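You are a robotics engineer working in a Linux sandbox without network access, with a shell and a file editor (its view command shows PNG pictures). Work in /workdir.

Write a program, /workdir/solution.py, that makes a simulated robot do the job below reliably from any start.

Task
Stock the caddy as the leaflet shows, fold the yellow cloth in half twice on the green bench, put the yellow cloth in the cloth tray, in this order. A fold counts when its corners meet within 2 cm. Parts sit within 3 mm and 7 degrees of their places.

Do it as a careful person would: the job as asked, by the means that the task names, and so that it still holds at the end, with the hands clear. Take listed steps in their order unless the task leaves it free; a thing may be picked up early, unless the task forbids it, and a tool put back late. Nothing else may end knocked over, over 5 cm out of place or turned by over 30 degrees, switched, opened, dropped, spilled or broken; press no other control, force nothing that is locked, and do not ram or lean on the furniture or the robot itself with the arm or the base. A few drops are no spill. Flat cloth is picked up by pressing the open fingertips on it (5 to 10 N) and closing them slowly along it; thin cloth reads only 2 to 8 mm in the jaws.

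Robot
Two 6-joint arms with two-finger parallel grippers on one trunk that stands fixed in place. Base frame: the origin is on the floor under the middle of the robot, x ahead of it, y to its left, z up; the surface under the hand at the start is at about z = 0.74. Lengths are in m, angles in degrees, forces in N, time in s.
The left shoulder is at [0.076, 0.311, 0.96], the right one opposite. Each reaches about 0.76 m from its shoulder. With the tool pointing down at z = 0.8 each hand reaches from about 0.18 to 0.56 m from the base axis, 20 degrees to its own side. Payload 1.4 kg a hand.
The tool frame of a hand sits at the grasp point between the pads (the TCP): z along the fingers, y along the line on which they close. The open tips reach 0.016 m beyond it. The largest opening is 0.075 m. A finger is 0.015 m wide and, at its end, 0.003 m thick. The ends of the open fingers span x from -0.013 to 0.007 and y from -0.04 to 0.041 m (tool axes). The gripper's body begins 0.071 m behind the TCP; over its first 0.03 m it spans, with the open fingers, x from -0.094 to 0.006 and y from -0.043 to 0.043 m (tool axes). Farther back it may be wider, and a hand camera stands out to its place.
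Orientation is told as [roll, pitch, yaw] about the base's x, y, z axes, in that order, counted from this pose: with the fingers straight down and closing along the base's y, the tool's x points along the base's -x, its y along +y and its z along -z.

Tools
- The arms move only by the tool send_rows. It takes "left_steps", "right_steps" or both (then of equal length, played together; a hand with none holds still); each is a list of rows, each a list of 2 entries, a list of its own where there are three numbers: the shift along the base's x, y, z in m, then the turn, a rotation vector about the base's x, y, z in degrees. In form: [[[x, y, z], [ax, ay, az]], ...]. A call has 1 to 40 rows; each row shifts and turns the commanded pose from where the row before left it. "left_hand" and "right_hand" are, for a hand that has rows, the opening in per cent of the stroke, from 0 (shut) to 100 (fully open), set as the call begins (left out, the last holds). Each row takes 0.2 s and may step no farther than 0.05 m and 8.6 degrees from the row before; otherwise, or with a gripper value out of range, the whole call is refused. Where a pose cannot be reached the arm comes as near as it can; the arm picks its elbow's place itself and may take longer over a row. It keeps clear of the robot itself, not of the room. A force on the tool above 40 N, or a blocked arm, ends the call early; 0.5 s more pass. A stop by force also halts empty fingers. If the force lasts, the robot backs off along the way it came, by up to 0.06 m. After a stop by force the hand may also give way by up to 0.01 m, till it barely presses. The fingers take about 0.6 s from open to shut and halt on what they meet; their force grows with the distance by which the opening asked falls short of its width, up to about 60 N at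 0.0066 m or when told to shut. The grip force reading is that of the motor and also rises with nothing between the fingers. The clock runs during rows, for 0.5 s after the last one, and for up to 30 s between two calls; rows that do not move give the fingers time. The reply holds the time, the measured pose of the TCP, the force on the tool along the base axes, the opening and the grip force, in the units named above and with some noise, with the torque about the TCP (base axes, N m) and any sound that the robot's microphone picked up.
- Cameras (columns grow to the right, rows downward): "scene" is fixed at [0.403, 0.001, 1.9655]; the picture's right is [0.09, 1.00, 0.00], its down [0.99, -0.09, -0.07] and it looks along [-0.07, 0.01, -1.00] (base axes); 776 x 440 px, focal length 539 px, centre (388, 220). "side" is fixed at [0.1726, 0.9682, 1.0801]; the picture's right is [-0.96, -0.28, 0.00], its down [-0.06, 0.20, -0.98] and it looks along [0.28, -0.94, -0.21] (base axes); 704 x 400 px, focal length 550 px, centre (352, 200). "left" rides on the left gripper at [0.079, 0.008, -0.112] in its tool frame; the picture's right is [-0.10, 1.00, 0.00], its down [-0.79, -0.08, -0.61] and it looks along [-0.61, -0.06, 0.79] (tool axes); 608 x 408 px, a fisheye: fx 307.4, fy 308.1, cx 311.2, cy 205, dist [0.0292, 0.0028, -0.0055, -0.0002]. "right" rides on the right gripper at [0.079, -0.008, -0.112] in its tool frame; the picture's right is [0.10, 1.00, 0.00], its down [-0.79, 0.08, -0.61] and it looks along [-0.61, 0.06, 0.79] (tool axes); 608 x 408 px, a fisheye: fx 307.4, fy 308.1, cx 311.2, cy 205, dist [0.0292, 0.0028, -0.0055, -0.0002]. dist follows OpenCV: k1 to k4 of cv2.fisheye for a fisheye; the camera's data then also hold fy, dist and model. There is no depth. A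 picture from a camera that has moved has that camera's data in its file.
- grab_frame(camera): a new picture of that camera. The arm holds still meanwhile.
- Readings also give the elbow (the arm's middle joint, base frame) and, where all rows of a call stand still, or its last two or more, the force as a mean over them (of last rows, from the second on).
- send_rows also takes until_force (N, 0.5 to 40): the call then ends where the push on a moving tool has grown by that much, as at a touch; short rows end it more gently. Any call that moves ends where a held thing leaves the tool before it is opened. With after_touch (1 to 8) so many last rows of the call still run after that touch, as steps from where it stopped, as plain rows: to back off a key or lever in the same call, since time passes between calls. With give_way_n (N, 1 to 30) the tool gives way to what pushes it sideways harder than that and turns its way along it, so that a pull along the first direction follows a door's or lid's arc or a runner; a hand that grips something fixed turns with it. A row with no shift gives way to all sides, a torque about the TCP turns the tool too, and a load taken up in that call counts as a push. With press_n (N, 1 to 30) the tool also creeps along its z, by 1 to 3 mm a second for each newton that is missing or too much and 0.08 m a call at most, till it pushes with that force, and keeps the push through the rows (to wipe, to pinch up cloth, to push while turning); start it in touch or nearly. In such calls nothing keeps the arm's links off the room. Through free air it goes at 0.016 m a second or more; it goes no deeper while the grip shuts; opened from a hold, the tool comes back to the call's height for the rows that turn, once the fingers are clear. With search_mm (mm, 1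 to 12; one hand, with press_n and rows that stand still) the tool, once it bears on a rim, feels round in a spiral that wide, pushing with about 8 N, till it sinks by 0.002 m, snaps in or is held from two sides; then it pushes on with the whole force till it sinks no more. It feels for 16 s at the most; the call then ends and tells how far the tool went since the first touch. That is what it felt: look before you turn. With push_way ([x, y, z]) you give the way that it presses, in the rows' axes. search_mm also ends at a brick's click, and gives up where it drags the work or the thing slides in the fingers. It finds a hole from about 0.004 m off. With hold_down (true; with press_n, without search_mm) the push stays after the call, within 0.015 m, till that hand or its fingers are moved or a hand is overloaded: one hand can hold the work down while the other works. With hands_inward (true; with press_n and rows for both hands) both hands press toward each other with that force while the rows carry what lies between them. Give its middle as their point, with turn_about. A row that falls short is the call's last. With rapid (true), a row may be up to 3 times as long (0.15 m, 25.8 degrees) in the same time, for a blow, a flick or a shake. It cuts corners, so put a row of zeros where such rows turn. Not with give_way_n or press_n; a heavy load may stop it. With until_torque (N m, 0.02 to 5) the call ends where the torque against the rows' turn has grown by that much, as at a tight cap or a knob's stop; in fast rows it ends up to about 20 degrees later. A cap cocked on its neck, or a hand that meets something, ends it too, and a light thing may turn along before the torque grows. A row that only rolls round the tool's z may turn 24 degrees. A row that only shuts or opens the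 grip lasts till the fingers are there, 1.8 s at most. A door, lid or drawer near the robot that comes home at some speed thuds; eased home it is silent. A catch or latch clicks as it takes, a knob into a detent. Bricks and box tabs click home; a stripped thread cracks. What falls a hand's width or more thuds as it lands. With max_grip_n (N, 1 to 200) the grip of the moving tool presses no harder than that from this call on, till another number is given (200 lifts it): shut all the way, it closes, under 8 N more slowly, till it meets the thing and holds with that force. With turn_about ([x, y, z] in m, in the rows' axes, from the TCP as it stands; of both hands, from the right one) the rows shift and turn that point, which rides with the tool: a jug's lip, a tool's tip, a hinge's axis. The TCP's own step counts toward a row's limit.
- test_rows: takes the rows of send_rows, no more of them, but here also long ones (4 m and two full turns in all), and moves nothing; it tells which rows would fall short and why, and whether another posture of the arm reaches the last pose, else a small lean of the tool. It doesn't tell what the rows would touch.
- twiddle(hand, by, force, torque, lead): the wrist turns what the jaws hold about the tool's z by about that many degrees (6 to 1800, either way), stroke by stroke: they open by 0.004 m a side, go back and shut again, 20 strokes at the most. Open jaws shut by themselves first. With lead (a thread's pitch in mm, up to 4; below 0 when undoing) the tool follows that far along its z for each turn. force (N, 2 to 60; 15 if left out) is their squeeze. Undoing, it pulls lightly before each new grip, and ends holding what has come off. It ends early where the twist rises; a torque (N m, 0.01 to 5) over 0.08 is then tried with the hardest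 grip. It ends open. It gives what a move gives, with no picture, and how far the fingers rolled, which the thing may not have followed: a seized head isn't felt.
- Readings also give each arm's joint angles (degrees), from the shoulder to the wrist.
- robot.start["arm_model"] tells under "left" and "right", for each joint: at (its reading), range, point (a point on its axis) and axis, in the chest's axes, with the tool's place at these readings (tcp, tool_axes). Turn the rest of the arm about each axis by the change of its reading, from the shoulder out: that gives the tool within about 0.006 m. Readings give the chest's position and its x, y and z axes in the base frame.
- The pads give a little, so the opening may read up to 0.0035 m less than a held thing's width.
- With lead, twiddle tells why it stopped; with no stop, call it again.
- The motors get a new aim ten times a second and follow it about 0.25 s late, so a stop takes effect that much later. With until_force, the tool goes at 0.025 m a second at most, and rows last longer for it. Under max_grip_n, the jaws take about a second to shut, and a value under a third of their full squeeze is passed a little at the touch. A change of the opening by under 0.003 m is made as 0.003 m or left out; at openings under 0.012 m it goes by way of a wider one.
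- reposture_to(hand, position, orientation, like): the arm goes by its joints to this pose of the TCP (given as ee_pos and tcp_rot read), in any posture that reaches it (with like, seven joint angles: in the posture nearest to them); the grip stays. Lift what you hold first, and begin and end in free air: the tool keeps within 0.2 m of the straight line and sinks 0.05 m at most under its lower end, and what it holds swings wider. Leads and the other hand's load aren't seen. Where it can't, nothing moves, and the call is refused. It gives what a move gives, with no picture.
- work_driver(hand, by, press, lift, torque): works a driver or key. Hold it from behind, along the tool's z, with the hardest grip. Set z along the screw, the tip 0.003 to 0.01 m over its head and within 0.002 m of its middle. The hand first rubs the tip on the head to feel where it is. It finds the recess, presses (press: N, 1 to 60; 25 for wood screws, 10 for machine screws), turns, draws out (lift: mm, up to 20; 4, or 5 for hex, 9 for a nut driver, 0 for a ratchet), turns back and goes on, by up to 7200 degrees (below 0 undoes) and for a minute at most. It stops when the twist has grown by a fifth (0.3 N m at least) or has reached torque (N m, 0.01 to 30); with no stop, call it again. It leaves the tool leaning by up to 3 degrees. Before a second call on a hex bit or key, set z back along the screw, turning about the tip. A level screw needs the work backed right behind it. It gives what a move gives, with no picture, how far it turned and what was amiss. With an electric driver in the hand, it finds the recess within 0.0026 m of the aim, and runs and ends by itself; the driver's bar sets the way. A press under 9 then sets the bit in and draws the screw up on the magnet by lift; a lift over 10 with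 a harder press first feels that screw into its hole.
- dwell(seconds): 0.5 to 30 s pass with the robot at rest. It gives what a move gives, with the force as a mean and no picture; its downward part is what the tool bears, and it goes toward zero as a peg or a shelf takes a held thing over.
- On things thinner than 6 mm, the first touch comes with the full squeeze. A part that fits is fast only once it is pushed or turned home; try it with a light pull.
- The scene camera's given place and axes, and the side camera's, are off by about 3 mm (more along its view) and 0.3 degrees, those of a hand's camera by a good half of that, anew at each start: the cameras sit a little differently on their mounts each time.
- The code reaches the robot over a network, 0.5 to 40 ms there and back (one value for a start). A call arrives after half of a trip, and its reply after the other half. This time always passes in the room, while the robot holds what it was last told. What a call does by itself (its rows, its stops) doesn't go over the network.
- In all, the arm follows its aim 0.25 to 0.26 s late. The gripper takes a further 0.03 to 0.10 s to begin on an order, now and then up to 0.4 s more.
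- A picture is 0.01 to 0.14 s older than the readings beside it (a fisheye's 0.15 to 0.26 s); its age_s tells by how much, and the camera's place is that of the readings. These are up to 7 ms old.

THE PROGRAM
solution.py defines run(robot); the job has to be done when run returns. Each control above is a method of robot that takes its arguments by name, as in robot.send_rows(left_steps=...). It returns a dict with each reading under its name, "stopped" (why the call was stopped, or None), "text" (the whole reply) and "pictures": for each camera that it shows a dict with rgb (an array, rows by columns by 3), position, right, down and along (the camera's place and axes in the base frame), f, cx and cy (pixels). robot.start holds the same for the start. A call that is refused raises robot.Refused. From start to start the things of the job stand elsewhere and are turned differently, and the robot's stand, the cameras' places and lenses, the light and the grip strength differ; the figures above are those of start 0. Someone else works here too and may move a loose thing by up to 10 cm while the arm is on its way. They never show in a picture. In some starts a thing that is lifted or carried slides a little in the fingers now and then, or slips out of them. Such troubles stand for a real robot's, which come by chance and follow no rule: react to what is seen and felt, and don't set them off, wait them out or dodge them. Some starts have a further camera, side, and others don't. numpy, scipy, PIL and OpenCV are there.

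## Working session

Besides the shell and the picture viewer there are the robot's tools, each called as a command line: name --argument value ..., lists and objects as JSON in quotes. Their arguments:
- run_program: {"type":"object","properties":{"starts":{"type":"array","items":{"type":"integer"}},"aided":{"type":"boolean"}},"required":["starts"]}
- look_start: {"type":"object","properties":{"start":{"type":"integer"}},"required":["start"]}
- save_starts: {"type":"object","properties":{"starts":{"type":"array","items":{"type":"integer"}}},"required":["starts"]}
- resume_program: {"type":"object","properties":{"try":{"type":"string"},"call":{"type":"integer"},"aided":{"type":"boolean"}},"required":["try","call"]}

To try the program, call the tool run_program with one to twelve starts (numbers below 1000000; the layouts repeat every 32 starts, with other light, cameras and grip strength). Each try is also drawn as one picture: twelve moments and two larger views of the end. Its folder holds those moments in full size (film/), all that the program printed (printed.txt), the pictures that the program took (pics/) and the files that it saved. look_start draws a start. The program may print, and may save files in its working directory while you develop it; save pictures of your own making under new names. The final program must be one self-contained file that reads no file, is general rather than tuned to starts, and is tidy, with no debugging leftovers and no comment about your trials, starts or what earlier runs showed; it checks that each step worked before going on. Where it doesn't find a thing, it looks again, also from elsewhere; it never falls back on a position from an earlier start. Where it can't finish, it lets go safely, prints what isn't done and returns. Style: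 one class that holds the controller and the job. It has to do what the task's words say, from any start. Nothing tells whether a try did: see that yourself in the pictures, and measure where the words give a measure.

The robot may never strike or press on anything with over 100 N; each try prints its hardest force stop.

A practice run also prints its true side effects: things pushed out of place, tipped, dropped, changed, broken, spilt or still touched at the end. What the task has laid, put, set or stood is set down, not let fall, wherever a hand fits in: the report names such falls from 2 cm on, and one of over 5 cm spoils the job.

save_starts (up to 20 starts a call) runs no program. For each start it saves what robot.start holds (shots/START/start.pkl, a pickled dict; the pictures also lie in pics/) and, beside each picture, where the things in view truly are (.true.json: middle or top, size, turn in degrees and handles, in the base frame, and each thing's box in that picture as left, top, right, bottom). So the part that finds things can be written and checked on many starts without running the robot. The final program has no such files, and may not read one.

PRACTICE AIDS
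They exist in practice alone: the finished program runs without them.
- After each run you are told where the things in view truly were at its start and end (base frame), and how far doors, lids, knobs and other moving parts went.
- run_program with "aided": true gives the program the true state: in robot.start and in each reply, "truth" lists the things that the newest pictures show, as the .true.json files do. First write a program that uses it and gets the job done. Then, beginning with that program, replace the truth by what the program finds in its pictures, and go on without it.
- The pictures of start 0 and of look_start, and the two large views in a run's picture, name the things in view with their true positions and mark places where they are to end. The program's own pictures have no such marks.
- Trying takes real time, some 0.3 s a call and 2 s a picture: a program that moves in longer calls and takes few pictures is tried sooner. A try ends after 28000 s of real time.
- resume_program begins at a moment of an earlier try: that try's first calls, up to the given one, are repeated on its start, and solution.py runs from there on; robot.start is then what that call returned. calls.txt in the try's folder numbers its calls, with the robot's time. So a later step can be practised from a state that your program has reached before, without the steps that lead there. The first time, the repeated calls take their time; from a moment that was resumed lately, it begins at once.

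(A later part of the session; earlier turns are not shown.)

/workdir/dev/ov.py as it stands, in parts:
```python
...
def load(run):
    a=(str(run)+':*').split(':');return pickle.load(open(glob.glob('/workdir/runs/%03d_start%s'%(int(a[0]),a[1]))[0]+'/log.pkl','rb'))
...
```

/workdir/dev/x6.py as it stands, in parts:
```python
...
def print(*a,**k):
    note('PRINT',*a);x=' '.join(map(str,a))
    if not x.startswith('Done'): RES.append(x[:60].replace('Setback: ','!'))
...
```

```bash
cd /workdir/dev; cat dbg.py x6.py mk.py held.py; grep -n "def attach" -A22 c_core_37.txt d_caddy_13.txt; ls
```

```text
import pickle,time,traceback
np.set_printoptions(precision=1,suppress=True,linewidth=220)
TN={'caddy':'caddy','tray':'cloth tray','tissue pack':'blue tissue pack','dropper bottle':'dropper bottle','air blower':'red air blower','finger cot jar':'finger cot jar','swab tube':'swab tube','inspection torch':'purple inspection torch'}
LOG=[]
_print=print
def note(*a): LOG.append(' '.join(map(str,a)))
def print(*a,**k): note('PRINT',*a);_print(*[str(x)[:150] for x in a])
class Tap:
    def __init__(s,robot): s.r=robot;s.start=robot.start;s.Refused=robot.Refused;s.log=[('start',{},robot.start)];s.truth={};s.time=0;s.n=0
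    def __getattr__(s,k):
        def f(**kw):
            r=getattr(s.r,k)(**kw);s.log.append((k,kw,r));s.time=r.get('time',s.time);s.n+=1
            for t in r.get('truth') or []:
                if t['name']!='cloth tray' or 'top' in t: s.truth[t['name']]=t
            if k!='test_rows':
                ex=[l for l in r['text'].split('\n') if k!='grab_frame' and (not l.startswith(('left_','right_','chest','time','left joints','right joints')))]
                if ex or r['stopped']: note('    TEXT',k,r['stopped'],ex)
            return r
        return f
class Dbg(Job):
    def say(s,*a): note('[%d %.0f]'%(s.robot.n,s.robot.time),*a)
    def measure(s,camera,name,extra=None):
        f=Job.measure(s,camera,name,extra)
        if f is not None: s.notes.append('%s%s %.2f/%.2f/%.1f'%(name[:3],'' if name in s.view.seen else '!',f.edges,f.quality,f.surprise))
        return f
    notes=[]
    def look(s,camera):
        s.notes=[];t=time.time();r=Job.look(s,camera);s.say('look',camera,'%.1fs'%(time.time()-t),'; '.join(s.notes))
        s.robot.log.append(('state',dict(camera=camera,eye=s.eye(camera),frames={n:s.frame(n) for n in [*HANDS,*s.things]},seen=r,leaflet=s.leaflet,gap={h:s.arms[h].gap for h in HANDS},parents={n:t.parent for n,t in s.things.items()}),None));return r
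    def find(s,name,*a,**k):
        s.notes=[];r=Job.find(s,name,*a,**k);s.say('find',name,a,k,r,s.frame(name)[:3,3]*1000 if r else '',s.notes);return r
    def follow(s,paths,**kw):
        Job.follow(s,paths,**kw)
        if VERBOSE: s.say('  move',*['%s %s err %s'%(h,s.frame(h)[:3,3]*1000,(s.frame(h)[:3,3]-forward(h,p[-1])[:3,3])*1000) for h,p in paths.items()])
    def terr(s,n):
        t=s.robot.truth.get(TN[n])
        if t is None: return None
        return (apply(s.frame(n),KINDS[n].height/2*UP)-t.get('centre',t.get('top')))*1000
VERBOSE=False
def run(robot):
    tap=Tap(robot);j=Dbg(tap)
    try: experiment(j)
    except Exception as e: note(traceback.format_exc());_print('EXC',repr(e)[:200])
    finally: pickle.dump(tap.log,open('log.pkl','wb'));open('log.txt','w').write('\n'.join(LOG)+'\n')
SHOW=False
def cl(j,tag,*cams):
    if cams:
        for c in (cams if tag in('pinched','undone') else cams[:1] if SHOW else ()): j.robot.grab_frame(camera=c)
    t=j.robot.truth.get('yellow cloth')
    if t is None: return
    c=np.array(t['own_corners'])*1000
    ex=[]
    if tag in('touch','pinched','raised'):
        for h in HANDS if j.folds<2 else cams:
            tip=apply(j.frame(h),TIP)*1000;y=j.frame(h)[:3,1]
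            ex+=[h[0],tip.round().astype(int).tolist(),'roll %.1f'%(y[2]/DEG),'d',((c-tip)@y).round().astype(int).tolist()]
    j.say('CLOTH',tag,c.round().astype(int).tolist(),*ex,'top',t.get('top_z'))
    r=lambda v:v.round().astype(int).tolist()
    ctr=np.array(t['centre'])*1000
    if tag=='survey' and j.folds==1:
        R=rot_z(bearing(ctr-c.mean(0)));note('F1',r((c[0]-c[3])@R),r((c[1]-c[2])@R))
    if tag in('FOLD2','TRAY','LAUNCH'): RES.append('%s %d'%(tag,max(norm(a-b) for a in c for b in c)))
    if j.folds==2 or tag=='FOLD2':
        R=rot_z(bearing(ctr-c.mean(0))+np.pi/4)
        note('  S',tag,[r((x-c.mean(0))@R) for x in c],round(max(norm(a-b) for a in c for b in c)),'top',t.get('top_z'))
    return c
Dbg.cl=cl
def wrapm(name):
    f=getattr(Job,name)
    def g(s,*a,**k):
        t=time.time()
        try: r=f(s,*a,**k)
        except RuntimeError as e: s.say('<<',name,a[:1],'FAILED',e);raise
        if name=='route': s.say('== route',a[0],'tilt %.0f'%(np.arccos(-r.grasp[2,2])/DEG),None if r.seat is None else r.seat[:3,3]*1000,'%.1fs'%(time.time()-t))
        else: s.say('<<',name,a[:1],r,'gap %.1f'%(1000*s.arms['left'].gap))
        return r
    setattr(Dbg,name,g)
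for n in ('route','pick','insert','set_down','regain','search_for','let_go','trace'): wrapm(n)
_ch=Dbg.check_hold
def ch(s,n):
    r=_ch(s,n);e=apply(inv(s.socket(n)),s.frame(n)[:3,3])*1000
    if norm(e)<60: s.say('     at',n,e,'tip %.1f'%(np.arccos(min(1,s.frame(n)[2,2]))/DEG),'F',s.arms['left'].force)
    return r
Dbg.check_hold=ch

VAR={};RES=[]
def redo(s):
    r=P['redo'] and s.folds==1
    if r: P['redo']-=1
    return r
Dbg.redo=redo
_ins=Dbg.insert
def ins(s,name):
    if P.get('drop')==name[:3]:
        P['drop']=None;F=s.frame('left');s.move({'left':shifted(F,.01*UP)@pose(rotation=rot_y(-24*DEG))});s.grip({'left':STROKE},rows=4);s.move({'left':shifted(s.frame('left'),.04*UP)});raise RuntimeError('TEST drop')
    s.bias=np.array(P.pop('off')[1:]+(0,))*MM if P.get('off',[0])[0]==name[:3] else 0*UP
    try: return _ins(s,name)
    finally: s.bias=0*UP
Dbg.insert=ins;Dbg.bias=0*UP
Dbg.socket=lambda s,n:Job.socket(s,n)@pose(s.bias)
def ta(s,h): s.bias=0*UP;Job.take_aim(s,h)
Dbg.take_aim=ta
def sock(j):
    T=j.robot.truth;out=[]
    if 'caddy' not in T or 'caddy' not in j.things: return
    c=T['caddy'];y=bearing(j.frame('caddy')[:,0]);R=rot_z(y+wrap(c['yaw']*DEG-y,np.pi/2))
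    for n,k in ITEMS.items():
        t=T.get(TN[n],{});d=(np.array(t.get('centre',t.get('top',[0]*3)))-c['centre'])@R*1000
        e=norm(d[:2]-k.socket);z=t.get('foot_top_z',[0])[0]*1000-750.5
        if e>3.5 or abs(z)>2.5 or t.get('tilt',0)>6: out.append('%s %.0f z%.0f t%s'%(n[:3],e,z,t.get('tilt')))
    RES.append('SOCK '+(' '.join(out) or 'ok'))
def sc(s):
    try:
        if P.get('skip'):
            s.look_from_above()
            for side in (.3,-.3): s.peer('left',s.frame('caddy')[:3,3],side)
        else: Job.stock_caddy(s)
    finally:
        if not P.get('skip'): sock(s)
    if P.get('only'): raise KeyboardInterrupt
Dbg.stock_caddy=sc
def print(*a,**k):
    note('PRINT',*a);x=' '.join(map(str,a))
    if not x.startswith('Done'): RES.append(x[:60].replace('Setback: ','!'))
def experiment(j):
    k=min(VAR,key=lambda k:norm(j.scene_pose[:3,3]-k),default=None)
    V=VAR[k] if k is not None and norm(j.scene_pose[:3,3]-k)<1e-3 else {};P.update(V);note('VAR',V)
    try: j.work()
    except KeyboardInterrupt: pass
    finally: _print(*RES,'t%.0f'%j.robot.time);note('RES',*RES)
C=dict(name='C');E=dict(name='E',w=(.046,.075),tent=((.016,.016),(.024,.028)),lift=((.005,.005),(.007,.007)));R=dict(name='R',redo=1)
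V={2:dict(C,off=('swa',3,0)),5:dict(E,drop='dro'),8:dict(R,off=('fin',0,3)),10:dict(C,drop='air'),17:dict(E,off=('tis',2.5,1)),19:R,27:C,31:E,3:dict(R,drop='tis'),7:dict(C,drop='fin'),29:dict(E,drop='swa'),13:dict(R,drop='ins')}
print(V)
# estimate vs truth of the held item, relative to the caddy
from ov import *
np.set_printoptions(precision=1,suppress=True)
TN={'tissue pack':'blue tissue pack','air blower':'red air blower','inspection torch':'purple inspection torch'}
def rows(run,pre,lo=0,hi=9999):
  c=None
  for m,p,st,tr in looks(load(run)):
    T={t['name']:t for t in tr or []};c=T.get('caddy',c)
    for n,par in st['parents'].items():
      if par!='left' or not n.startswith(pre) or TN.get(n,n) not in T or c is None or not lo<=m<=hi: continue
      t=T[TN.get(n,n)];F=st['frames'];k=ITEMS[n];S=F['caddy']@pose(np.r_[k.socket,10.5]*MM);e=apply(inv(S),apply(F[n],k.height/2*UP))*1000-k.height*500*UP
      y=bearing(F['caddy'][:,0]);R=rot_z(y+wrap(c['yaw']*DEG-y,np.pi/2))
      d=(np.array(t['centre'])-c['centre'])@R*1000-(*k.socket,k.height*500-6.5)
      G=inv(F[n])@F['left']
      yield m,n,e,d,np.arccos(min(1,F[n][2,2]))/DEG,t['tilt'],G[:3,3]*1000,n in st['seen'],st['gap']['left']*1000
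if __name__=='__main__':
  for m,n,e,d,a,b,G,s,g in rows(sys.argv[1],sys.argv[2],*map(int,sys.argv[3:])): print(m,n[:3],'est',e,'err',e-d,'tip %.0f/%d'%(a,b),'hold %.0f %.0f'%(norm(G[:2]),G[2]),'' if s else 'UNSEEN','g%.1f'%g)
c_core_37.txt:100:    def attach(self, name, parent):
c_core_37.txt-101-        """From now on the thing rides with a hand or the caddy, or with None stands on the bench."""
c_core_37.txt-102-        def local(errors):
c_core_37.txt-103-            return inv(self.frame(parent, errors)) @ self.frame(name, errors)
c_core_37.txt-104-
c_core_37.txt-105-        change = np.eye(len(self.errors))
c_core_37.txt-106-        change[self.slot[name]] = self.sensitivity(local, name, parent)
c_core_37.txt-107-        self.things[name] = Bag(parent=parent, local=local(self.errors))
c_core_37.txt-108-        self.errors[self.slot[name]] = 0
c_core_37.txt-109-        self.doubt = change @ self.doubt @ change.T
c_core_37.txt-110-
c_core_37.txt-111-    def loosen(self, name, doubt):
c_core_37.txt-112-        self.doubt[self.slot[name], self.slot[name]] += doubt
c_core_37.txt-113-
c_core_37.txt-114-    def bodies(self, *but):
c_core_37.txt-115-        return [(KINDS[name], self.frame(name)) for name in self.things if name not in but]
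c_core_37.txt-116-
c_core_37.txt-117-    def children(self, parent):
c_core_37.txt-118-        return [name for name, thing in self.things.items() if thing.parent == parent]
c_core_37.txt-119-
c_core_37.txt-120-    # ---- looking
c_core_37.txt-121-
c_core_37.txt-122-    def measure(self, camera, name, extra=None):
V0.pkl
V1.pkl
aim.py
akin.py
an7.pkl
an7.py
an7b.py
an8.py
an9.py
armarm.py
armfit.py
armfit2.py
ba.py
bz.py
c_core_37.txt
chev.py
col.py
cv.py
d_caddy_13.txt
dbg.py
e1.py
e2.py
e3.py
e_cloth_21.txt
e_cloth_23.txt
e_cloth_28.txt
e_cloth_30.txt
e_cloth_33.txt
e_cloth_34.txt
e_cloth_35.txt
e_cloth_37.txt
e_cloth_flip.txt
e_cloth_mid.txt
e_cloth_old.txt
e_cloth_z.txt
expbase.py
fake.py
geo.py
held.py
kin.py
lay.py
lay2.py
main.py
mk.py
mk21.py
models0.py
mont.py
moved.py
ov.py
ovm.py
ps.py
pv.py
queue.txt
r1.py
rect.py
show.py
sm.sh
snap23.py
snaps
sol23.py
t1.py
t1.sh
t1_flip.txt
t2.py
t3.sh
t4.py
t_cl.py
t_cplan.py
t_det.py
t_far.py
t_map.py
t_plan.py
tab.py
tab1.py
tab2.py
tab3.py
tab4.py
tab5.py
tents.py
tones.pkl
tones.py
tones2.py
tones3.py
v_.py
var.py
vis0.py
x1.py
x2.py
x3.py
x4.py
x5.py
x6.py
yawchk.py
```

```bash
cd /workdir/dev; sed -n '/def pick/,/def stock_caddy/p' d_caddy_13.txt; sed -n '/def measure(/,/def find/p' c_core_37.txt; cat ov.py | head -50; ls ../runs | tail -40 | tr '\n' ' '
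```

```text
    def pick(self, name, grasp):
        """Takes an item off the bench. False if it has moved meanwhile, so that the grasp must be chosen anew."""
        def goal(height):
            return shifted(self.frame(name) @ grasp, height * UP)

        width, planned = self.width(name, grasp), goal(0)
        self.grip({"left": width + 16 * MM})
        self.travel({"left": goal(0.075)})
        for height in (0.04, 0.0):
            if not self.confirm("left", name) or norm(goal(0)[:3, 3] - planned[:3, 3]) > 0.012:
                return False
            self.move({"left": goal(height)}, pace=0.015)
        for _ in range(3):
            if name not in self.look("left"):
                raise RuntimeError(f"the {name} is not between the fingers")
            if norm(goal(0)[:3, 3] - self.frame("left")[:3, 3]) < 3.5 * MM:
                break
            self.move({"left": goal(0)})
        self.grip({"left": 0}, force=ITEMS[name].squeeze, rows=5)
        if not 0.7 * width - 2 * MM < self.arms["left"].gap < width + 5 * MM:
            raise RuntimeError(f"the fingers did not close on the {name}")
        self.attach(name, "left")
        closing = self.held(name)[:3, 1]
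        self.things[name].local[1, 3] -= apply(inv(self.held(name)), self.held(name)[2, 3] * UP)[1]
        self.loosen(name, np.diag(np.square([0.5 * MM] * 3 + [1.5 * DEG] * 2 + [2 * DEG * (not ITEMS[name].round)]))
                    + np.outer(*[np.r_[closing * 2 * MM, 0, 0, 0]] * 2))
        self.look("left")
        self.move({"left": shifted(self.frame("left"), 0.03 * UP)}, pace=0.015)
        self.check_hold(name)
        return True

    def check_hold(self, name):
        """Looks with the left hand, makes sure that it still holds the item, and gives the names of the things seen."""
        for _ in range(2):
            seen = self.look("left")
            if name in seen and self.arms["left"].gap > ITEMS[name].half.min():
                return seen
        raise RuntimeError(f"the {name} has slipped")

    def let_go(self, name, parent, seat):
        """Opens the fingers from an item that rests on a seat, and draws them up."""
        self.grip({"left": self.width(name, self.held(name)) + 8 * MM}, rows=3)
        self.enter(name, parent, seat, resting_doubt(seat, (0.7 if parent else 3) * MM, 1 * DEG))
        self.move({"left": shifted(self.frame("left"), 0.06 * UP)}, pace=0.015)
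        if name not in self.look("left") and name not in self.look("left"):
            raise RuntimeError(f"the {name} did not stay where it was put")

    def set_down(self, name, seat=None):
        """Sets the held item on the bench, by default where it is easiest to carry on from."""
        options = [(seat, 0)] if seat is not None else self.stopovers(name) or self.stopovers(name, lying=True)
        placings = [(*self.best_placing(name, seat, self.held(name), self.obstacles()), seat, onward)
                    for seat, onward in options]
        strain, spin, seat, _ = min(placings, key=lambda placing: placing[0] + placing[3], default=[np.inf] * 4)
        if strain == np.inf:
            raise RuntimeError(f"there is no room to set the {name} down")
        self.travel({"left": shifted(seat @ spin, 0.03 * UP) @ self.held(name)})
        for height in (0.008, -0.002):
            self.check_hold(name)
            self.move({"left": shifted(seat @ spin, height * UP) @ self.held(name)}, pace=0.008)
        self.check_hold(name)
        self.let_go(name, None, shifted(seat @ spin, (self.frame(name) - seat)[:3, 3] * (1, 1, 0)))

    def insert(self, name):
        """Puts the held item into its socket, or on the bench if the socket cannot be reached with this hold."""
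        def lower(height, pace):
            self.move({"left": shifted(self.socket(name) @ spin, height * UP) @ self.held(name)}, pace=pace)
            if "caddy" not in self.check_hold(name) and "caddy" not in self.check_hold(name):
                raise RuntimeError("the caddy has been moved")
            return apply(inv(self.socket(name)), self.frame(name)[:3, 3])

        depth = (RIM - FLOOR) * MM
        strain, spin = self.best_placing(name, self.socket(name), self.held(name), self.obstacles())
        if strain == np.inf:
            return self.set_down(name)
        self.travel({"left": shifted(self.socket(name) @ spin, (depth + 0.03) * UP) @ self.held(name)})
        if not self.confirm("left", "caddy"):
            return
        for _ in range(8):
            if norm(lower(depth + 0.005, 0.012)[:2]) < 4 * MM and lower(depth - 0.009, 0.006)[2] < depth - 0.005:
                break
            lower(depth + 0.015, 0.012)
        else:
            raise RuntimeError(f"the {name} does not enter its socket")
        if not any(lower(-push, 0.008)[2] < 2.5 * MM for push in (0.002, 0.005, 0.008)):
            raise RuntimeError(f"the {name} does not reach the bottom of its socket")
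        self.let_go(name, "caddy", self.socket(name) @ spin)

    def stocked(self, name):
        return name in self.things and self.things[name].parent == "caddy"

    def regain(self, name):
        """After a setback: lifts the hand clear, and finds out whether it still holds the item or where that is."""
        holding = self.children("left") and self.arms["left"].gap > ITEMS[name].half.min()
        if not holding:
            self.grip({"left": min(self.arms["left"].gap + 12 * MM, STROKE)})
        self.move({"left": shifted(self.frame("left"), 0.035 * UP)}, pace=0.015)
        if holding:
            return
        self.enter(name, "caddy", self.socket(name), resting_doubt(self.socket(name), 0.7 * MM, 1 * DEG))
        self.peer("left", self.socket(name)[:3, 3])
        if not convincing(self.view.seen.get(name), 0.5):
            self.search_for(name)

    def stock(self, name):
        """Brings an item into its socket from wherever it is."""
        upset = False
        for _ in range(8):
            try:
                if upset:
                    upset = False
                    self.regain(name)
                if name not in self.things:
                    self.search_for(name)
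                if self.stocked(name):
                    return True
                if self.children("left"):
                    self.insert(name)
                    continue
                move = self.route(name)
                if self.pick(name, move.grasp) and move.seat is not None:
                    self.set_down(name, move.seat)
            except RuntimeError as trouble:
                print(f"{name}: {trouble}")
                upset = True
        return self.stocked(name) and not upset

    def stock_caddy(self):
    def measure(self, camera, name, extra=None):
        """Fits a thing to the newest picture and, if that convinces, learns from it.

        extra is further doubt about the thing's pose, which is kept only if the fit convinces.
        """
        def relative(errors):
            return inv(self.eye(camera, errors)) @ self.frame(name, errors)

        kind, view, frame = KINDS[name], self.view, self.frame(name)
        view.pose = self.eye(camera)
        sight = apply(inv(frame), view.pose[:3, 3]) - kind.middle
        if norm(project(view, apply(frame, kind.middle)) - view.centre) > 420 or camera in HANDS and norm(sight) > 0.42:
            return None
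        extra = np.zeros((6, 6)) if extra is None else extra
        matrix = self.sensitivity(relative, camera, name)
        blur = 0.3 * norm(sight) / view.focal[0]
        flaw = np.diag([blur ** 2] * 3 + [(blur / kind.reach) ** 2] * 3)
        flaw[:3, :3] += np.outer(sight, sight) * (blur / kind.reach) ** 2 * 4
        prior = matrix @ self.doubt @ matrix.T + extra + flaw
        fit = register(view, kind, frame, prior, self.bodies(name))
        if convincing(fit) and fit.surprise < 6:
            self.loosen(name, extra)
            gain = self.doubt @ matrix.T @ inv(prior)
            linear = relative(self.errors) @ nudge(fit.twist)
            self.errors += gain @ fit.twist
            self.errors += gain @ (difference(relative(self.errors), linear) - flaw @ inv(prior) @ fit.twist)
            self.doubt -= gain @ (prior - fit.covariance) @ gain.T
            self.doubt = (self.doubt + self.doubt.T) / 2
            view.seen[name], view.pose = fit, self.eye(camera)
        return fit

    def take_picture(self, camera):
        picture = self.robot.grab_frame(camera=camera)["pictures"][camera]
        if camera in HANDS:
            self.note_joints(camera, inverse(camera, camera_pose(picture) @ inv(self.arms[camera].mount)))
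        view = self.view = view_of(picture, self.tone[camera])
        self.tone[camera], view.pose, view.seen, view.camera = view.tone, self.eye(camera), {}, camera
        hulls = [self.leaflet] if camera == "scene" and self.leaflet is not None else []
        for hand, arm in self.arms.items():
            if hand == camera:
                view.shade = 0.8
                own = hand_hulls(arm.gap)
                hulls += [apply(self.frame(hand), hull) for hull in own[:1] + own[len(HAND_BOXES):]]
            else:
                hulls += arm_hulls(hand, self.joints(hand), arm.gap)
        mask_out(view, hulls)

    def look(self, camera):
        """Takes a picture and measures the known things in it. Gives the names of those seen."""
        self.take_picture(camera)
        for name in KINDS:
            if name in self.things and self.things[name].parent in HANDS:
                self.measure_held(camera, name)
            elif name in self.things and (name != "tray" or camera == "scene"):
                self.measure(camera, name, resting_doubt(self.frame(name), 0.25 * MM, 0.1 * DEG, tipping=0))
        return set(self.view.seen)

    def measure_held(self, camera, name):
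        """Measures a thing in the fingers, allowing for ever larger slides until a fit convinces."""
        if camera != self.things[name].parent:
            return
        closing = self.frame(name)[:3, :3].T @ self.frame(camera)[:3, 1]
        grip = apply(inv(self.frame(name)), self.frame(camera)[:3, 3])
        pivoting = np.r_[np.cross(grip, closing), closing]
        for slide, swing in ((0.5 * MM, 0.7 * DEG), (4 * MM, 4 * DEG), (8 * MM, 10 * DEG)):
            extra = np.diag(np.square([0.3 * slide] * 2 + [slide] + [0.2 * swing] * 3))
            self.measure(camera, name, extra + np.outer(pivoting, pivoting) * swing ** 2)
            if name in self.view.seen:
                return

    def find(self, name, within=None, lying=False, better_than=0.0):
from main import *;import geo,sys,glob,pickle
def load(run):
    a=(str(run)+':*').split(':');return pickle.load(open(glob.glob('/workdir/runs/%03d_start%s'%(int(a[0]),a[1]))[0]+'/log.pkl','rb'))
def looks(log):
    out=[];n=0
    for k,kw,r in log:
        if k not in('state','start'): n+=1
        if k=='grab_frame': pic=r['pictures'][kw['camera']];tr=r.get('truth');m=n
        if k=='state': out.append((m,pic,kw,tr))
    return out
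def draw(pic,st,k=1,dots=True,crop=None):
    v=view_of(pic,np.array([-.2,-.18,4.6],np.float32));v.pose=st['eye'];c=st['camera']
    if c in HANDS:
        own=hand_hulls(st['gap'][c]);mask_out(v,[apply(st['frames'][c],h) for h in own[:1]+own[3:]]+([] if st['leaflet'] is None else [st['leaflet']]))
    im=cv2.resize((255*(pic['rgb']/255.)**.8).astype(np.uint8),None,fx=k,fy=k,interpolation=cv2.INTER_CUBIC)
    if dots:
        m=cv2.resize(v.clear,None,fx=k,fy=k,interpolation=cv2.INTER_NEAREST);im[cv2.morphologyEx(m,cv2.MORPH_GRADIENT,np.ones((2,2)))>0]=(255,0,255)
        B={n:(KINDS[n],f) for n,f in st['frames'].items() if n in KINDS}
        for n,(kd,f) in B.items():
            for u in visible_edges(v,kd,f,[b for m,b in B.items() if m!=n])[1]: cv2.circle(im,tuple(np.round((u+.5)*k-.5).astype(int)),0 if k<2 else 1,(0,255,255) if n in st['seen'] else (255,80,80),-1)
    if crop: im=im[int(crop[1]*k):int(crop[3]*k),int(crop[0]*k):int(crop[2]*k)]
    return im
if __name__=='__main__':
    L={m:(p,st) for m,p,st,tr in looks(load(sys.argv[1]))};ims=[];o=eval('dict(%s)'%(sys.argv[3] if len(sys.argv)>3 else ''));cols=o.pop('cols',2)
    for m in eval(sys.argv[2]):
        if m not in L: continue
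        im=np.ascontiguousarray(draw(*L[m],**o));cv2.putText(im,str(m),(3,14),0,.5,(255,255,255),1);ims.append(im)
    g=geo.grid(ims,cols)
    if g.shape[1]>1300: g=cv2.resize(g,None,fx=1300/g.shape[1],fy=1300/g.shape[1],interpolation=cv2.INTER_AREA)
    geo.save(g,'a')
035_start61 035_start67 035_start7 035_start99 036_start10 036_start19 036_start29 036_start3 036_start35 036_start39 036_start42 036_start51 036_start61 036_start67 036_start7 036_start99 037_start10 037_start131 037_start163 037_start19 037_start3 037_start35 037_start39 037_start42 037_start51 037_start61 037_start67 037_start99 038_start10 038_start13 038_start17 038_start19 038_start2 038_start27 038_start29 038_start3 038_start31 038_start5 038_start7 038_start8 
```

```bash
cd /workdir/dev; for s in 2 10 8; do echo "== $s"; python held.py 38:$s "" | awk 'NR<=70' | cut -c1-110; done 2>&1 | head -150
```

```text
== 2
17 tis est [-217.5   44.6   -9. ] err [-2.7  1.9  1.5] tip 2/0 hold 1 51  g50.4
19 tis est [-216.9   41.7   15.5] err [-3.1  2.   2. ] tip 3/1 hold 1 51  g50.4
21 tis est [-295.4 -177.2   18. ] err [-3.8  0.8  3.5] tip 1/2 hold 1 51  g50.4
23 tis est [-295.9 -178.6   -3. ] err [-3.3 -0.6  2.5] tip 1/1 hold 1 51  g50.4
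25 tis est [-296.7 -174.1   -7.4] err [-4.1 -1.1  3.1] tip 0/2 hold 1 51  g50.4
36 tis est [-296.  -175.4   -7.8] err [-5.5 -3.4  2.7] tip 0/0 hold 1 51  g19.2
38 tis est [-295.2 -175.5   19.4] err [-4.6 -2.5  2.9] tip 0/1 hold 1 51  g19.2
40 tis est [ 3.1 -1.7 47.8] err [-0.4  0.4  0.3] tip 1/1 hold 1 51  g19.2
41 tis est [ 3.  -1.8 48. ] err [-0.5  0.3  0.5] tip 1/1 hold 1 51  g19.2
43 tis est [-0.1  0.2 30.9] err [-0.6  0.2  0.4] tip 0/0 hold 2 51  g19.2
45 tis est [-0.   1.1 23.4] err [-0.6  0.2 -0.1] tip 1/1 hold 2 50  g19.2
47 tis est [-0.3 -0.9 36.7] err [-0.8  0.1  0.2] tip 1/1 hold 2 50  g19.2
49 tis est [-0.2 -0.7 25.3] err [-0.7 -0.7  1.8] tip 0/0 hold 2 50  g19.2
51 tis est [-0.1 -0.7 13.7] err [-0.6 -0.6  1.2] tip 0/0 hold 2 50  g19.2
53 tis est [-0.  -0.8  1.1] err [-0.6 -0.7  0.6] tip 0/0 hold 2 50  g19.2
65 air est [ 101.3 -211.3  -12.5] err [ 0.4 -0.7 -2.5] tip 1/0 hold 2 53  g36.0
67 air est [ 101.4 -213.    15.8] err [ 0.6  0.6 -2.2] tip 2/0 hold 3 54  g36.0
69 air est [ 0.6 -0.4 50.2] err [-1.9  4.5 -2.8] tip 1/1 hold 3 54  g36.0
70 air est [ 0.7 -0.2 50. ] err [-1.7  4.6 -3. ] tip 1/1 hold 3 54  g36.0
72 air est [ 0.4 -3.4 21.9] err [-1.9  3.5 -2.1] tip 2/2 hold 3 54  g36.0
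74 air est [ 0.1 -3.4 30.3] err [-1.3  4.4 -2.7] tip 2/2 hold 3 54  g36.0
76 air est [ 0.1 -1.6 22.3] err [-1.3  4.3 -2.7] tip 1/3 hold 2 54  g36.0
78 air est [-0.5 -1.5  9.8] err [-1.9  3.4 -2.2] tip 0/4 hold 2 54  g36.0
80 air est [-0.7 -0.4 -0.9] err [-1.1  3.5 -2.9] tip 0/4 hold 2 53  g36.0
92 dro est [-120.6 -137.6  -10.3] err [-2.7 -1.6  0.7] tip 0/0 hold 0 51  g31.2
94 dro est [-119.8 -139.7   15.6] err [-1.9 -0.8  0.6] tip 1/1 hold 0 51  g31.2
96 dro est [ 3.4 -2.2 40.1] err [-1.   0.9 -0.9] tip 2/2 hold 0 51  g31.2
97 dro est [ 3.6 -2.2 40. ] err [-0.9  0.9 -1. ] tip 3/2 hold 0 51  g31.2
99 dro est [ 2.1 -1.8 22.9] err [-0.4  1.3 -0.1] tip 0/0 hold 0 51  g31.2
101 dro est [-0.1 -0.5 13.4] err [-0.6  0.5  0.4] tip 0/0 hold 0 51  g31.2
103 dro est [-0.4 -0.3  0. ] err [-0.9  0.7 -1. ] tip 0/0 hold 0 51  g31.2
115 fin est [-189.4 -196.3   -9.8] err [-2.4 -2.8  0.7] tip 1/0 hold 3 48  g38.1
117 fin est [-188.3 -199.3   19.5] err [-2.3 -2.7  1. ] tip 1/0 hold 3 48  g38.1
119 fin est [ 3.6  0.9 53.9] err [ 0.2 -0.3  1.4] tip 0/1 hold 3 47  g38.1
120 fin est [ 3.7  0.6 53.8] err [ 0.2 -0.6  1.3] tip 0/1 hold 3 47  g38.1
122 fin est [ 1.  -1.2 26.6] err [-0.4 -0.4  1.1] tip 0/1 hold 2 47  g38.1
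124 fin est [ 0.1 -0.9 13.7] err [-0.3 -1.1  1.2] tip 1/1 hold 2 47  g38.1
126 fin est [ 0.  -1.   1.3] err [-0.4 -1.2  0.8] tip 0/1 hold 2 46  g38.1
138 ins est [  33.6 -164.9  -10.8] err [-1.  -0.7 -0.3] tip 1/0 hold 3 55  g20.1
140 ins est [  33.5 -166.5   18.4] err [-1.  -0.3 -0.1] tip 1/1 hold 4 55  g20.1
142 ins est [ 1.2  0.2 53. ] err [-1.2  1.8  0.5] tip 1/0 hold 3 55  g20.1
143 ins est [ 1.2 -0.2 52.4] err [-1.2  1.4 -0.1] tip 1/0 hold 3 55  g20.1
145 ins est [ 1.1 -1.6 27.8] err [-1.2  1.  -0.7] tip 1/1 hold 3 55  g20.1
147 ins est [ 0.4 -0.1 14. ] err [-1.9  0.5 -0.5] tip 0/1 hold 3 55  g20.1
149 ins est [ 0.1  0.3 -0. ] err [-2.3  0.9 -0.5] tip 1/1 hold 3 55  g20.1
161 swa est [-25.9 -73.8  -9.9] err [-2.1 -1.5  0.6] tip 1/0 hold 1 66  g22.8
163 swa est [-26.  -75.7  17.7] err [-1.1 -1.4  1.2] tip 0/1 hold 1 66  g22.8
165 swa est [ 3.6 -0.4 54.5] err [-1.8 -1.6  2. ] tip 0/1 hold 2 65  g22.8
166 swa est [ 4.5 -1.  55.5] err [-0.9 -2.2  3. ] tip 0/1 hold 2 64  g22.8
168 swa est [ 4.4  0.4 28.6] err [-1.  -2.8  4.1] tip 0/1 hold 3 64  g22.8
170 swa est [ 4.3  0.1 27.7] err [-1.1 -3.1  4.2] tip 0/1 hold 3 63  g22.8
172 swa est [ 3.9 -1.5 37.5] err [-1.5 -3.7  5. ] tip 1/2 hold 4 62  g22.8
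174 swa est [ 2.8  0.7 30.3] err [-0.7 -3.6  5.8] tip 0/1 hold 4 62  g22.8
176 swa est [ 2.7  0.6 29.2] err [-0.8 -3.6  5.7] tip 1/1 hold 5 62  g22.8
179 swa est [ 3.8  0.3 29.6] err [-0.6 -2.9  6.1] tip 7/2 hold 5 61  g22.8
181 swa est [-0.1 -3.5 36.5] err [-1.5 -4.8  6. ] tip 3/6 hold 6 61  g22.8
183 swa est [-0. -2. 24.] err [-1.5 -4.3  5.5] tip 1/4 hold 6 61  g22.8
185 swa est [-0.2 -2.3 14.7] err [-1.6 -4.6  6.2] tip 1/4 hold 6 61  g22.8
187 swa est [-0.4 -3.3  6. ] err [-0.8 -5.6  5.5] tip 3/4 hold 6 62  g22.8
189 swa est [-0.4 -3.2  6.3] err [-1.9 -5.5  4.8] tip 2/4 hold 6 61  g22.8
191 swa est [-0.4 -2.7  6.3] err [-1.8 -5.   4.8] tip 1/4 hold 6 61  g22.8
194 swa est [-0.3 -4.4 31.3] err [-1.8 -5.7  5.8] tip 2/5 hold 7 61  g22.8
196 swa est [ 0.2  0.6 50.6] err [-1.3 -5.7  6.1] tip 0/3 hold 7 61  g22.8
197 swa est [ 0.2  0.4 50.7] err [-1.3 -5.9  6.2] tip 0/3 hold 7 61  g22.8
199 swa est [ 0.1  0.3 29.9] err [-1.4 -5.9  6.4] tip 0/3 hold 7 61  g22.8
201 swa est [ 0.3  7.7 30.4] err [-1.3 -3.6  5.9] tip 1/10 hold 7 60  g22.8
203 swa est [-0.1  0.1 32.9] err [-1.6 -4.2  6.4] tip 1/10 hold 8 60  g22.8
205 swa est [-0.7  0.1 27.6] err [-1.2 -5.2  6.1] tip 0/9 hold 8 60  g22.8
207 swa est [-0.6 -0.9 13.2] err [-1.1 -5.2  5.7] tip 1/9 hold 8 60  g22.8
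209 swa est [-0.5 -0.2 11.7] err [-1.  -5.5  6.2] tip 1/10 hold 9 60  g22.8
== 10
17 tis est [ 53.4 183.1 -11.1] err [-0.5  0.4 -0.6] tip 1/0 hold 1 52  g19.2
19 tis est [ 54.8 184.1  14. ] err [ 0.2  0.1 -1.5] tip 1/1 hold 1 52  g19.2
21 tis est [-2.   3.5 48.6] err [0.6 0.5 1.1] tip 1/0 hold 1 54  g19.2
22 tis est [-1.9  3.2 48.5] err [0.7 0.2 1. ] tip 1/0 hold 1 54  g19.2
24 tis est [-2.   1.  26.7] err [1.  0.2 1.2] tip 0/1 hold 1 54  g19.2
26 tis est [-0.6 -1.7 24.8] err [1.6 0.4 1.3] tip 0/1 hold 1 54  g19.2
28 tis est [-1.3  3.4 29.2] err [1.  1.4 0.7] tip 1/1 hold 1 54  g18.9
30 tis est [ 1.3  1.5 25.7] err [ 1.4 -0.1  3.2] tip 0/1 hold 1 54  g18.9
32 tis est [ 0.8  2.4 11.7] err [0.9 0.8 1.2] tip 1/1 hold 0 54  g18.9
34 tis est [1.  1.2 1.6] err [1.6 1.8 1.1] tip 0/1 hold 0 54  g18.9
46 dro est [ 68.3 259.1 -12.6] err [-0.3  0.5 -1.6] tip 1/0 hold 3 51  g31.1
48 dro est [ 66.1 262.8  15. ] err [-0.6  0.6 -2. ] tip 2/1 hold 4 51  g31.1
50 dro est [-4.5  3.9 45.9] err [-0.3 -1.2 -1.1] tip 2/0 hold 4 51  g31.1
51 dro est [-4.6  3.8 46. ] err [-0.4 -1.3 -1. ] tip 2/0 hold 4 51  g31.1
53 dro est [ 0.2  2.8 24.9] err [-0.9 -1.7 -1.1] tip 1/1 hold 4 51  g31.1
55 dro est [-0.2  1.  10.4] err [-0.8 -1.3 -0.6] tip 0/2 hold 4 51  g31.1
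57 dro est [ 0.7 -0.4 -0.1] err [-0.3 -1.7 -1.1] tip 1/2 hold 4 51  g31.1
69 air est [ 10.7 125.1 -12. ] err [-2.5  0.5 -1. ] tip 4/0 hold 3 51  g34.3
71 air est [ 11.7 127.4  13.5] err [-2.9  0.4 -1.5] tip 5/1 hold 4 51  g34.3
99 fin est [-132.8  291.6  -10.7] err [-1.3  2.1 -0.2] tip 1/0 hold 2 53  g38.5
101 fin est [-132.   295.5   17.1] err [-1.6  2.6 -0.4] tip 1/1 hold 2 53  g38.5
103 fin est [-1.  -5.2 73.4] err [-0.8 -1.7 -0.1] tip 1/1 hold 2 53  g38.5
104 fin est [-1.4 -5.6 73.2] err [-1.2 -2.1 -0.3] tip 1/1 hold 2 52  g38.5
106 fin est [-83.6 158.5 114.3] err [-0.6 -0.1  1.8] tip 18/19 hold 2 52  g38.5
108 fin est [-2.2  5.9 51.4] err [-0.7  0.5 -2.1] tip 1/1 hold 2 52  g38.5
109 fin est [-1.5  4.2 54.4] err [-0.5  0.7 -1.1] tip 1/1 hold 2 52  g38.5
111 fin est [ 0.7  1.1 29. ] err [-0.   0.3  0.5] tip 0/0 hold 2 52  g38.5
113 fin est [ 1.2 -0.3 21.4] err [ 0.2 -0.2 -0.1] tip 0/0 hold 1 52  g38.5
115 fin est [-1.4  3.5 29.1] err [-0.4 -0.  -0.4] tip 1/2 hold 1 52  g38.5
117 fin est [-1.1 -0.1 29.8] err [ 0.1 -0.5  0.3] tip 0/1 hold 1 52  g38.5
119 fin est [ 0.2  1.2 10.9] err [-0.5  0.3 -0.6] tip 1/1 hold 1 52  g38.5
121 fin est [ 0.5 -0.3  4.2] err [0.5 0.  1.7] tip 0/0 hold 1 52 UNSEEN g38.5
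123 fin est [ 0.4 -0.8  0.3] err [ 0.4 -0.4 -0.2] tip 0/0 hold 1 52 UNSEEN g38.5
135 swa est [-125.   219.3  -10.3] err [-0.6  2.9  0.2] tip 2/1 hold 1 71  g22.7
137 swa est [-123.8  221.8   18.4] err [0.1 3.3 0.9] tip 2/1 hold 0 70  g22.7
139 swa est [ 3.5 -2.4 66.6] err [-0.1 -0.4  0.1] tip 1/1 hold 0 70  g22.7
140 swa est [ 3.4 -2.2 66.8] err [-0.2 -0.2  0.3] tip 1/1 hold 0 70  g22.7
142 swa est [-23.2 161.9  95.9] err [0.2 1.4 1.4] tip 16/18 hold 1 70  g22.7
144 swa est [ 1.   4.9 61. ] err [ 0.2  0.4 -0.5] tip 0/2 hold 1 70  g22.7
145 swa est [ 1.   4.6 61.6] err [-0.3  2.1 -3.9] tip 0/1 hold 1 70  g22.7
147 swa est [-22.6 162.5  97.6] err [-1.1  1.5  1.1] tip 16/18 hold 1 70  g22.7
149 swa est [-0.3 -0.  65.5] err [-0.1 -0.1  1. ] tip 0/1 hold 1 70  g22.7
150 swa est [-0.2 -0.1 65.4] err [-0.  -0.2  0.9] tip 0/1 hold 1 70  g22.7
152 swa est [-19.1 161.7  97.1] err [-0.8  0.9  2.6] tip 16/19 hold 1 69  g22.7
154 swa est [168.5 353.1  17.2] err [-2.5  2.8  1.7] tip 0/3 hold 1 69  g22.7
156 swa est [167.7 350.7  -5.8] err [-2.2  3.8  0.7] tip 1/3 hold 1 70  g22.7
158 swa est [170.  344.2  -8.3] err [-2.4  2.8  2.2] tip 2/1 hold 1 69  g22.7
169 swa est [170.1 343.7 -10.5] err [-2.1  1.4  0. ] tip 1/1 hold 1 70  g22.7
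171 swa est [168.4 347.2  17.1] err [-2.   2.2 -0.4] tip 1/1 hold 1 69  g22.7
173 swa est [-2.4  3.1 63.3] err [-0.5  0.4  0.8] tip 1/1 hold 1 69  g22.7
174 swa est [-2.5  3.  63.5] err [-0.6  0.3  1. ] tip 1/1 hold 1 69  g22.7
176 swa est [-20.8 160.   94.2] err [-0.8  0.7  1.7] tip 16/18 hold 0 69  g22.7
178 swa est [ 1.3 -0.5 59.5] err [-0.5 -1.1  1. ] tip 0/1 hold 1 69  g22.7
179 swa est [ 1.3 -0.6 59.6] err [-0.5 -1.2  1.1] tip 1/1 hold 1 69  g22.7
181 swa est [-22.1 162.6  95.2] err [-0.3  0.6  1.7] tip 17/19 hold 0 69  g22.7
183 swa est [ 0.7 -0.9 50.2] err [ 0.9 -1.  -0.3] tip 1/2 hold 0 69  g22.7
184 swa est [ 0.8 -1.1 50.1] err [ 0.9 -1.2 -0.4] tip 1/2 hold 0 69  g22.7
186 swa est [-24.9 167.7  86.9] err [-0.8  1.1  0.4] tip 18/20 hold 0 69  g22.7
188 swa est [168.8 350.3  17.6] err [-2.8  1.9  0.1] tip 0/2 hold 1 69  g22.7
190 swa est [164.6 350.1  -6. ] err [-1.8  2.   0.5] tip 1/3 hold 1 69  g22.7
192 swa est [169.6 343.6  -9.1] err [-1.6  1.5  1.4] tip 1/1 hold 1 69  g22.7
203 swa est [168.9 343.5 -10.4] err [-2.2  1.4  0.1] tip 1/1 hold 1 70  g22.7
205 swa est [168.4 345.1  15.4] err [-2.5  2.  -0.1] tip 1/1 hold 1 70  g22.7
207 swa est [-2.3  3.9 55.9] err [ 0.4 -1.7 -0.6] tip 0/2 hold 1 70  g22.7
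208 swa est [-2.4  4.  56.1] err [ 0.  -0.7 -2.4] tip 1/2 hold 1 69  g22.7
210 swa est [-22.2 159.4 102.4] err [-1.2  0.3  0.9] tip 15/17 hold 0 69  g22.7
212 swa est [-0.2  0.2 60.1] err [ 0.2 -0.8 -1.4] tip 1/1 hold 0 69  g22.7
213 swa est [-0.1 -0.  60.8] err [-0.4  1.8 -5.7] tip 1/0 hold 0 69  g22.7
215 swa est [-20.7 160.9  96.1] err [-1.6  1.2  1.6] tip 16/18 hold 0 69  g22.7
217 swa est [-0.4  4.5 52. ] err [ 0.4 -1.6 -0.5] tip 1/2 hold 0 69  g22.7
== 8
19 tis est [ 80.7  63.8 -11.8] err [ 1.2  0.4 -1.3] tip 2/0 hold 2 56  g50.4
21 tis est [79.  64.9 16.2] err [ 2.   0.4 -1.3] tip 2/0 hold 2 56  g50.4
23 tis est [-1.1  1.2 50.8] err [ 2.2 -0.1 -1.7] tip 1/2 hold 3 57  g50.4
24 tis est [-1.1  1.3 50.6] err [ 2.1  0.1 -1.9] tip 1/2 hold 3 57  g50.4
26 tis est [-2.7  0.8 26.3] err [ 2.5  0.2 -3.2] tip 1/2 hold 3 57  g50.4
28 tis est [-2.9  0.9 20.8] err [ 2.3  0.3 -2.7] tip 1/2 hold 3 57  g50.4
30 tis est [-2.6  3.3 35.6] err [ 2.3  0.4 -2.9] tip 1/2 hold 3 57  g50.4
```

```bash
nproc; free -g | head -2; cd /workdir; ls runs | sed 's/_start.*//' | uniq -c | tr '\n' ' '; cd dev; python - <<'E'
from ov import *
for r in ('13:2','13:19','38:2'):
    try:
        L=load(r)
    except Exception as e: print(r,e);continue
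    st=[kw for k,kw,_ in L if k=='state']
    print(r,len(L),len(st),st[0].keys())
E
ls /workdir/runs | grep -E '^01[0-4]' | tr '\n' ' '; grep -n "" /workdir/runs/038_start2/log.txt | sed -n 20,60p | cut -c1-200
```

```text
2
               total        used        free      shared  buff/cache   available
Mem:               3           0           2           0           0           3
      1 003       1 004       1 005       1 006       1 007       1 008       1 009       1 010       1 011       4 012      12 013       6 014       4 015      10 016      12 017      12 019      12 020      12 021      12 022      12 023       1 024       1 025       1 026      12 027      12 028      12 029      12 030      12 032      12 033      12 034      12 035      12 036      12 037      12 038 13:2 80 25 dict_keys(['camera', 'eye', 'frames', 'seen', 'leaflet', 'gap', 'parents'])
13:19 252 76 dict_keys(['camera', 'eye', 'frames', 'seen', 'leaflet', 'gap', 'parents'])
38:2 593 173 dict_keys(['camera', 'eye', 'frames', 'seen', 'leaflet', 'gap', 'parents'])
010_start0 011_start0 012_start0 012_start10 012_start17 012_start2 013_start1 013_start10 013_start17 013_start19 013_start2 013_start23 013_start24 013_start27 013_start28 013_start31 013_start5 013_start8 014_start0 014_start11 014_start14 014_start30 014_start4 014_start8 20:[21 37] look left 1.8s cad 0.66/0.62/1.6; tis 0.90/0.89/0.8; dro 0.76/0.72/2.4; fin 0.74/0.74/0.4; swa 0.77/0.76/1.3
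21:[23 39] look left 2.5s cad 0.67/0.62/2.0; tis 0.84/0.84/0.6; dro 0.75/0.73/1.6; fin 0.79/0.79/1.6; swa 0.75/0.74/0.9
22:[25 40] look left 1.7s cad 0.67/0.62/1.9; tis 0.90/0.89/0.4; dro 0.75/0.72/1.8; fin 0.79/0.79/0.8; swa 0.76/0.74/0.5
23:[27 44] << let_go ('tissue pack',) None gap 60.6
24:[27 44] << set_down ('tissue pack',) None gap 60.6
25:[27 44] == route tissue pack tilt 16 None 0.1s
26:[30 50] look left 3.3s tis 0.95/0.95/1.2
27:[32 51] look left 1.8s tis 0.92/0.92/0.8
28:[34 53] look left 1.9s tis 0.89/0.80/1.2
29:[36 56] look left 2.2s tis 0.91/0.84/0.8
30:[38 57] look left 1.7s tis 0.88/0.82/0.7
31:[38 57] << pick ('tissue pack',) True gap 19.2
32:[40 62] look left 2.0s cad 0.70/0.69/1.8; tis 0.82/0.78/1.8
33:[40 62]      at tissue pack [ 3.1 -2.1 47.8] tip 0.7 F [ 8.8 -0.8  0.5]
34:[41 62] look left 1.8s cad 0.71/0.70/0.4; tis 0.83/0.79/1.2
35:[43 64] look left 1.8s cad 0.70/0.69/0.5; tis 0.86/0.83/1.4
36:[43 64]      at tissue pack [-0.1  0.3 30.9] tip 0.4 F [ 5.7 -0.3 -0.7]
37:[45 65] look left 1.6s cad 0.68/0.67/0.8; tis 0.85/0.80/0.9
38:[45 65]      at tissue pack [ 0.   1.5 23.4] tip 0.8 F [ 2.1 -0.4  5.2]
39:[47 67] look left 2.1s cad 0.69/0.68/0.4; tis 0.88/0.85/0.4
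40:[47 67]      at tissue pack [-0.4 -1.3 36.7] tip 0.6 F [-5.9 -0.5 -0.3]
41:[49 68] look left 1.7s cad 0.69/0.68/0.9; tis 0.86/0.84/0.7
42:[49 68]      at tissue pack [-0.2 -0.9 25.3] tip 0.4 F [11.2 -1.1  0.1]
43:[51 70] look left 1.8s cad 0.69/0.68/1.4; tis 0.87/0.84/1.1
44:[51 70]      at tissue pack [-0.  -0.7 13.7] tip 0.4 F [-1.4  0.3  1.2]
45:[53 71] look left 1.7s cad 0.67/0.66/0.8; tis 0.84/0.81/0.9
46:[53 71]      at tissue pack [ 0.  -0.8  1.1] tip 0.4 F [-1.8  1.1  3.6]
47:[55 75] << let_go ('tissue pack',) None gap 28.2
48:[56 75] look left 1.7s cad 0.70/0.69/0.6; tis 0.77/0.77/2.2
49:[56 75] << insert ('tissue pack',) None gap 28.2
50:[56 75] == route air blower tilt 16 None 0.7s
51:[59 81] look left 2.2s cad 0.63/0.61/2.3; dro 0.82/0.75/1.8; air 0.93/0.91/1.1; swa 0.72/0.71/1.0; ins 0.74/0.69/1.0
52:[61 83] look left 1.8s cad 0.69/0.66/1.0; dro 0.80/0.72/1.1; air 0.92/0.91/0.6; swa 0.72/0.72/1.4; ins 0.76/0.74/1.2
53:[63 85] look left 1.9s cad 0.69/0.64/2.0; dro 0.75/0.64/0.7; air 0.91/0.91/0.5; swa 0.64/0.63/1.5; ins 0.75/0.73/1.7
54:[65 88] look left 2.1s cad 0.68/0.64/2.4; dro 0.76/0.64/0.9; air 0.55/0.54/2.1; swa 0.66/0.63/1.8; ins 0.76/0.74/1.3
55:[67 89] look left 1.7s cad 0.71/0.67/1.4; dro 0.78/0.66/0.9; air 0.62/0.61/1.8; swa 0.72/0.71/1.7; ins 0.78/0.75/0.9
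56:[67 89] << pick ('air blower',) True gap 36.0
57:[69 94] look left 2.1s cad 0.67/0.67/1.8; tis 0.83/0.82/1.6; air 0.61/0.61/1.1
58:[69 94]      at air blower [ 0.6 -1.  50.2] tip 0.8 F [-9.3 -0.9 -1.1]
59:[70 94] look left 2.0s cad 0.66/0.66/1.1; tis 0.84/0.82/1.1; air 0.62/0.62/0.8
60:[72 96] look left 1.6s cad 0.65/0.65/2.2; tis 0.83/0.81/1.5; air 0.67/0.66/0.9
```

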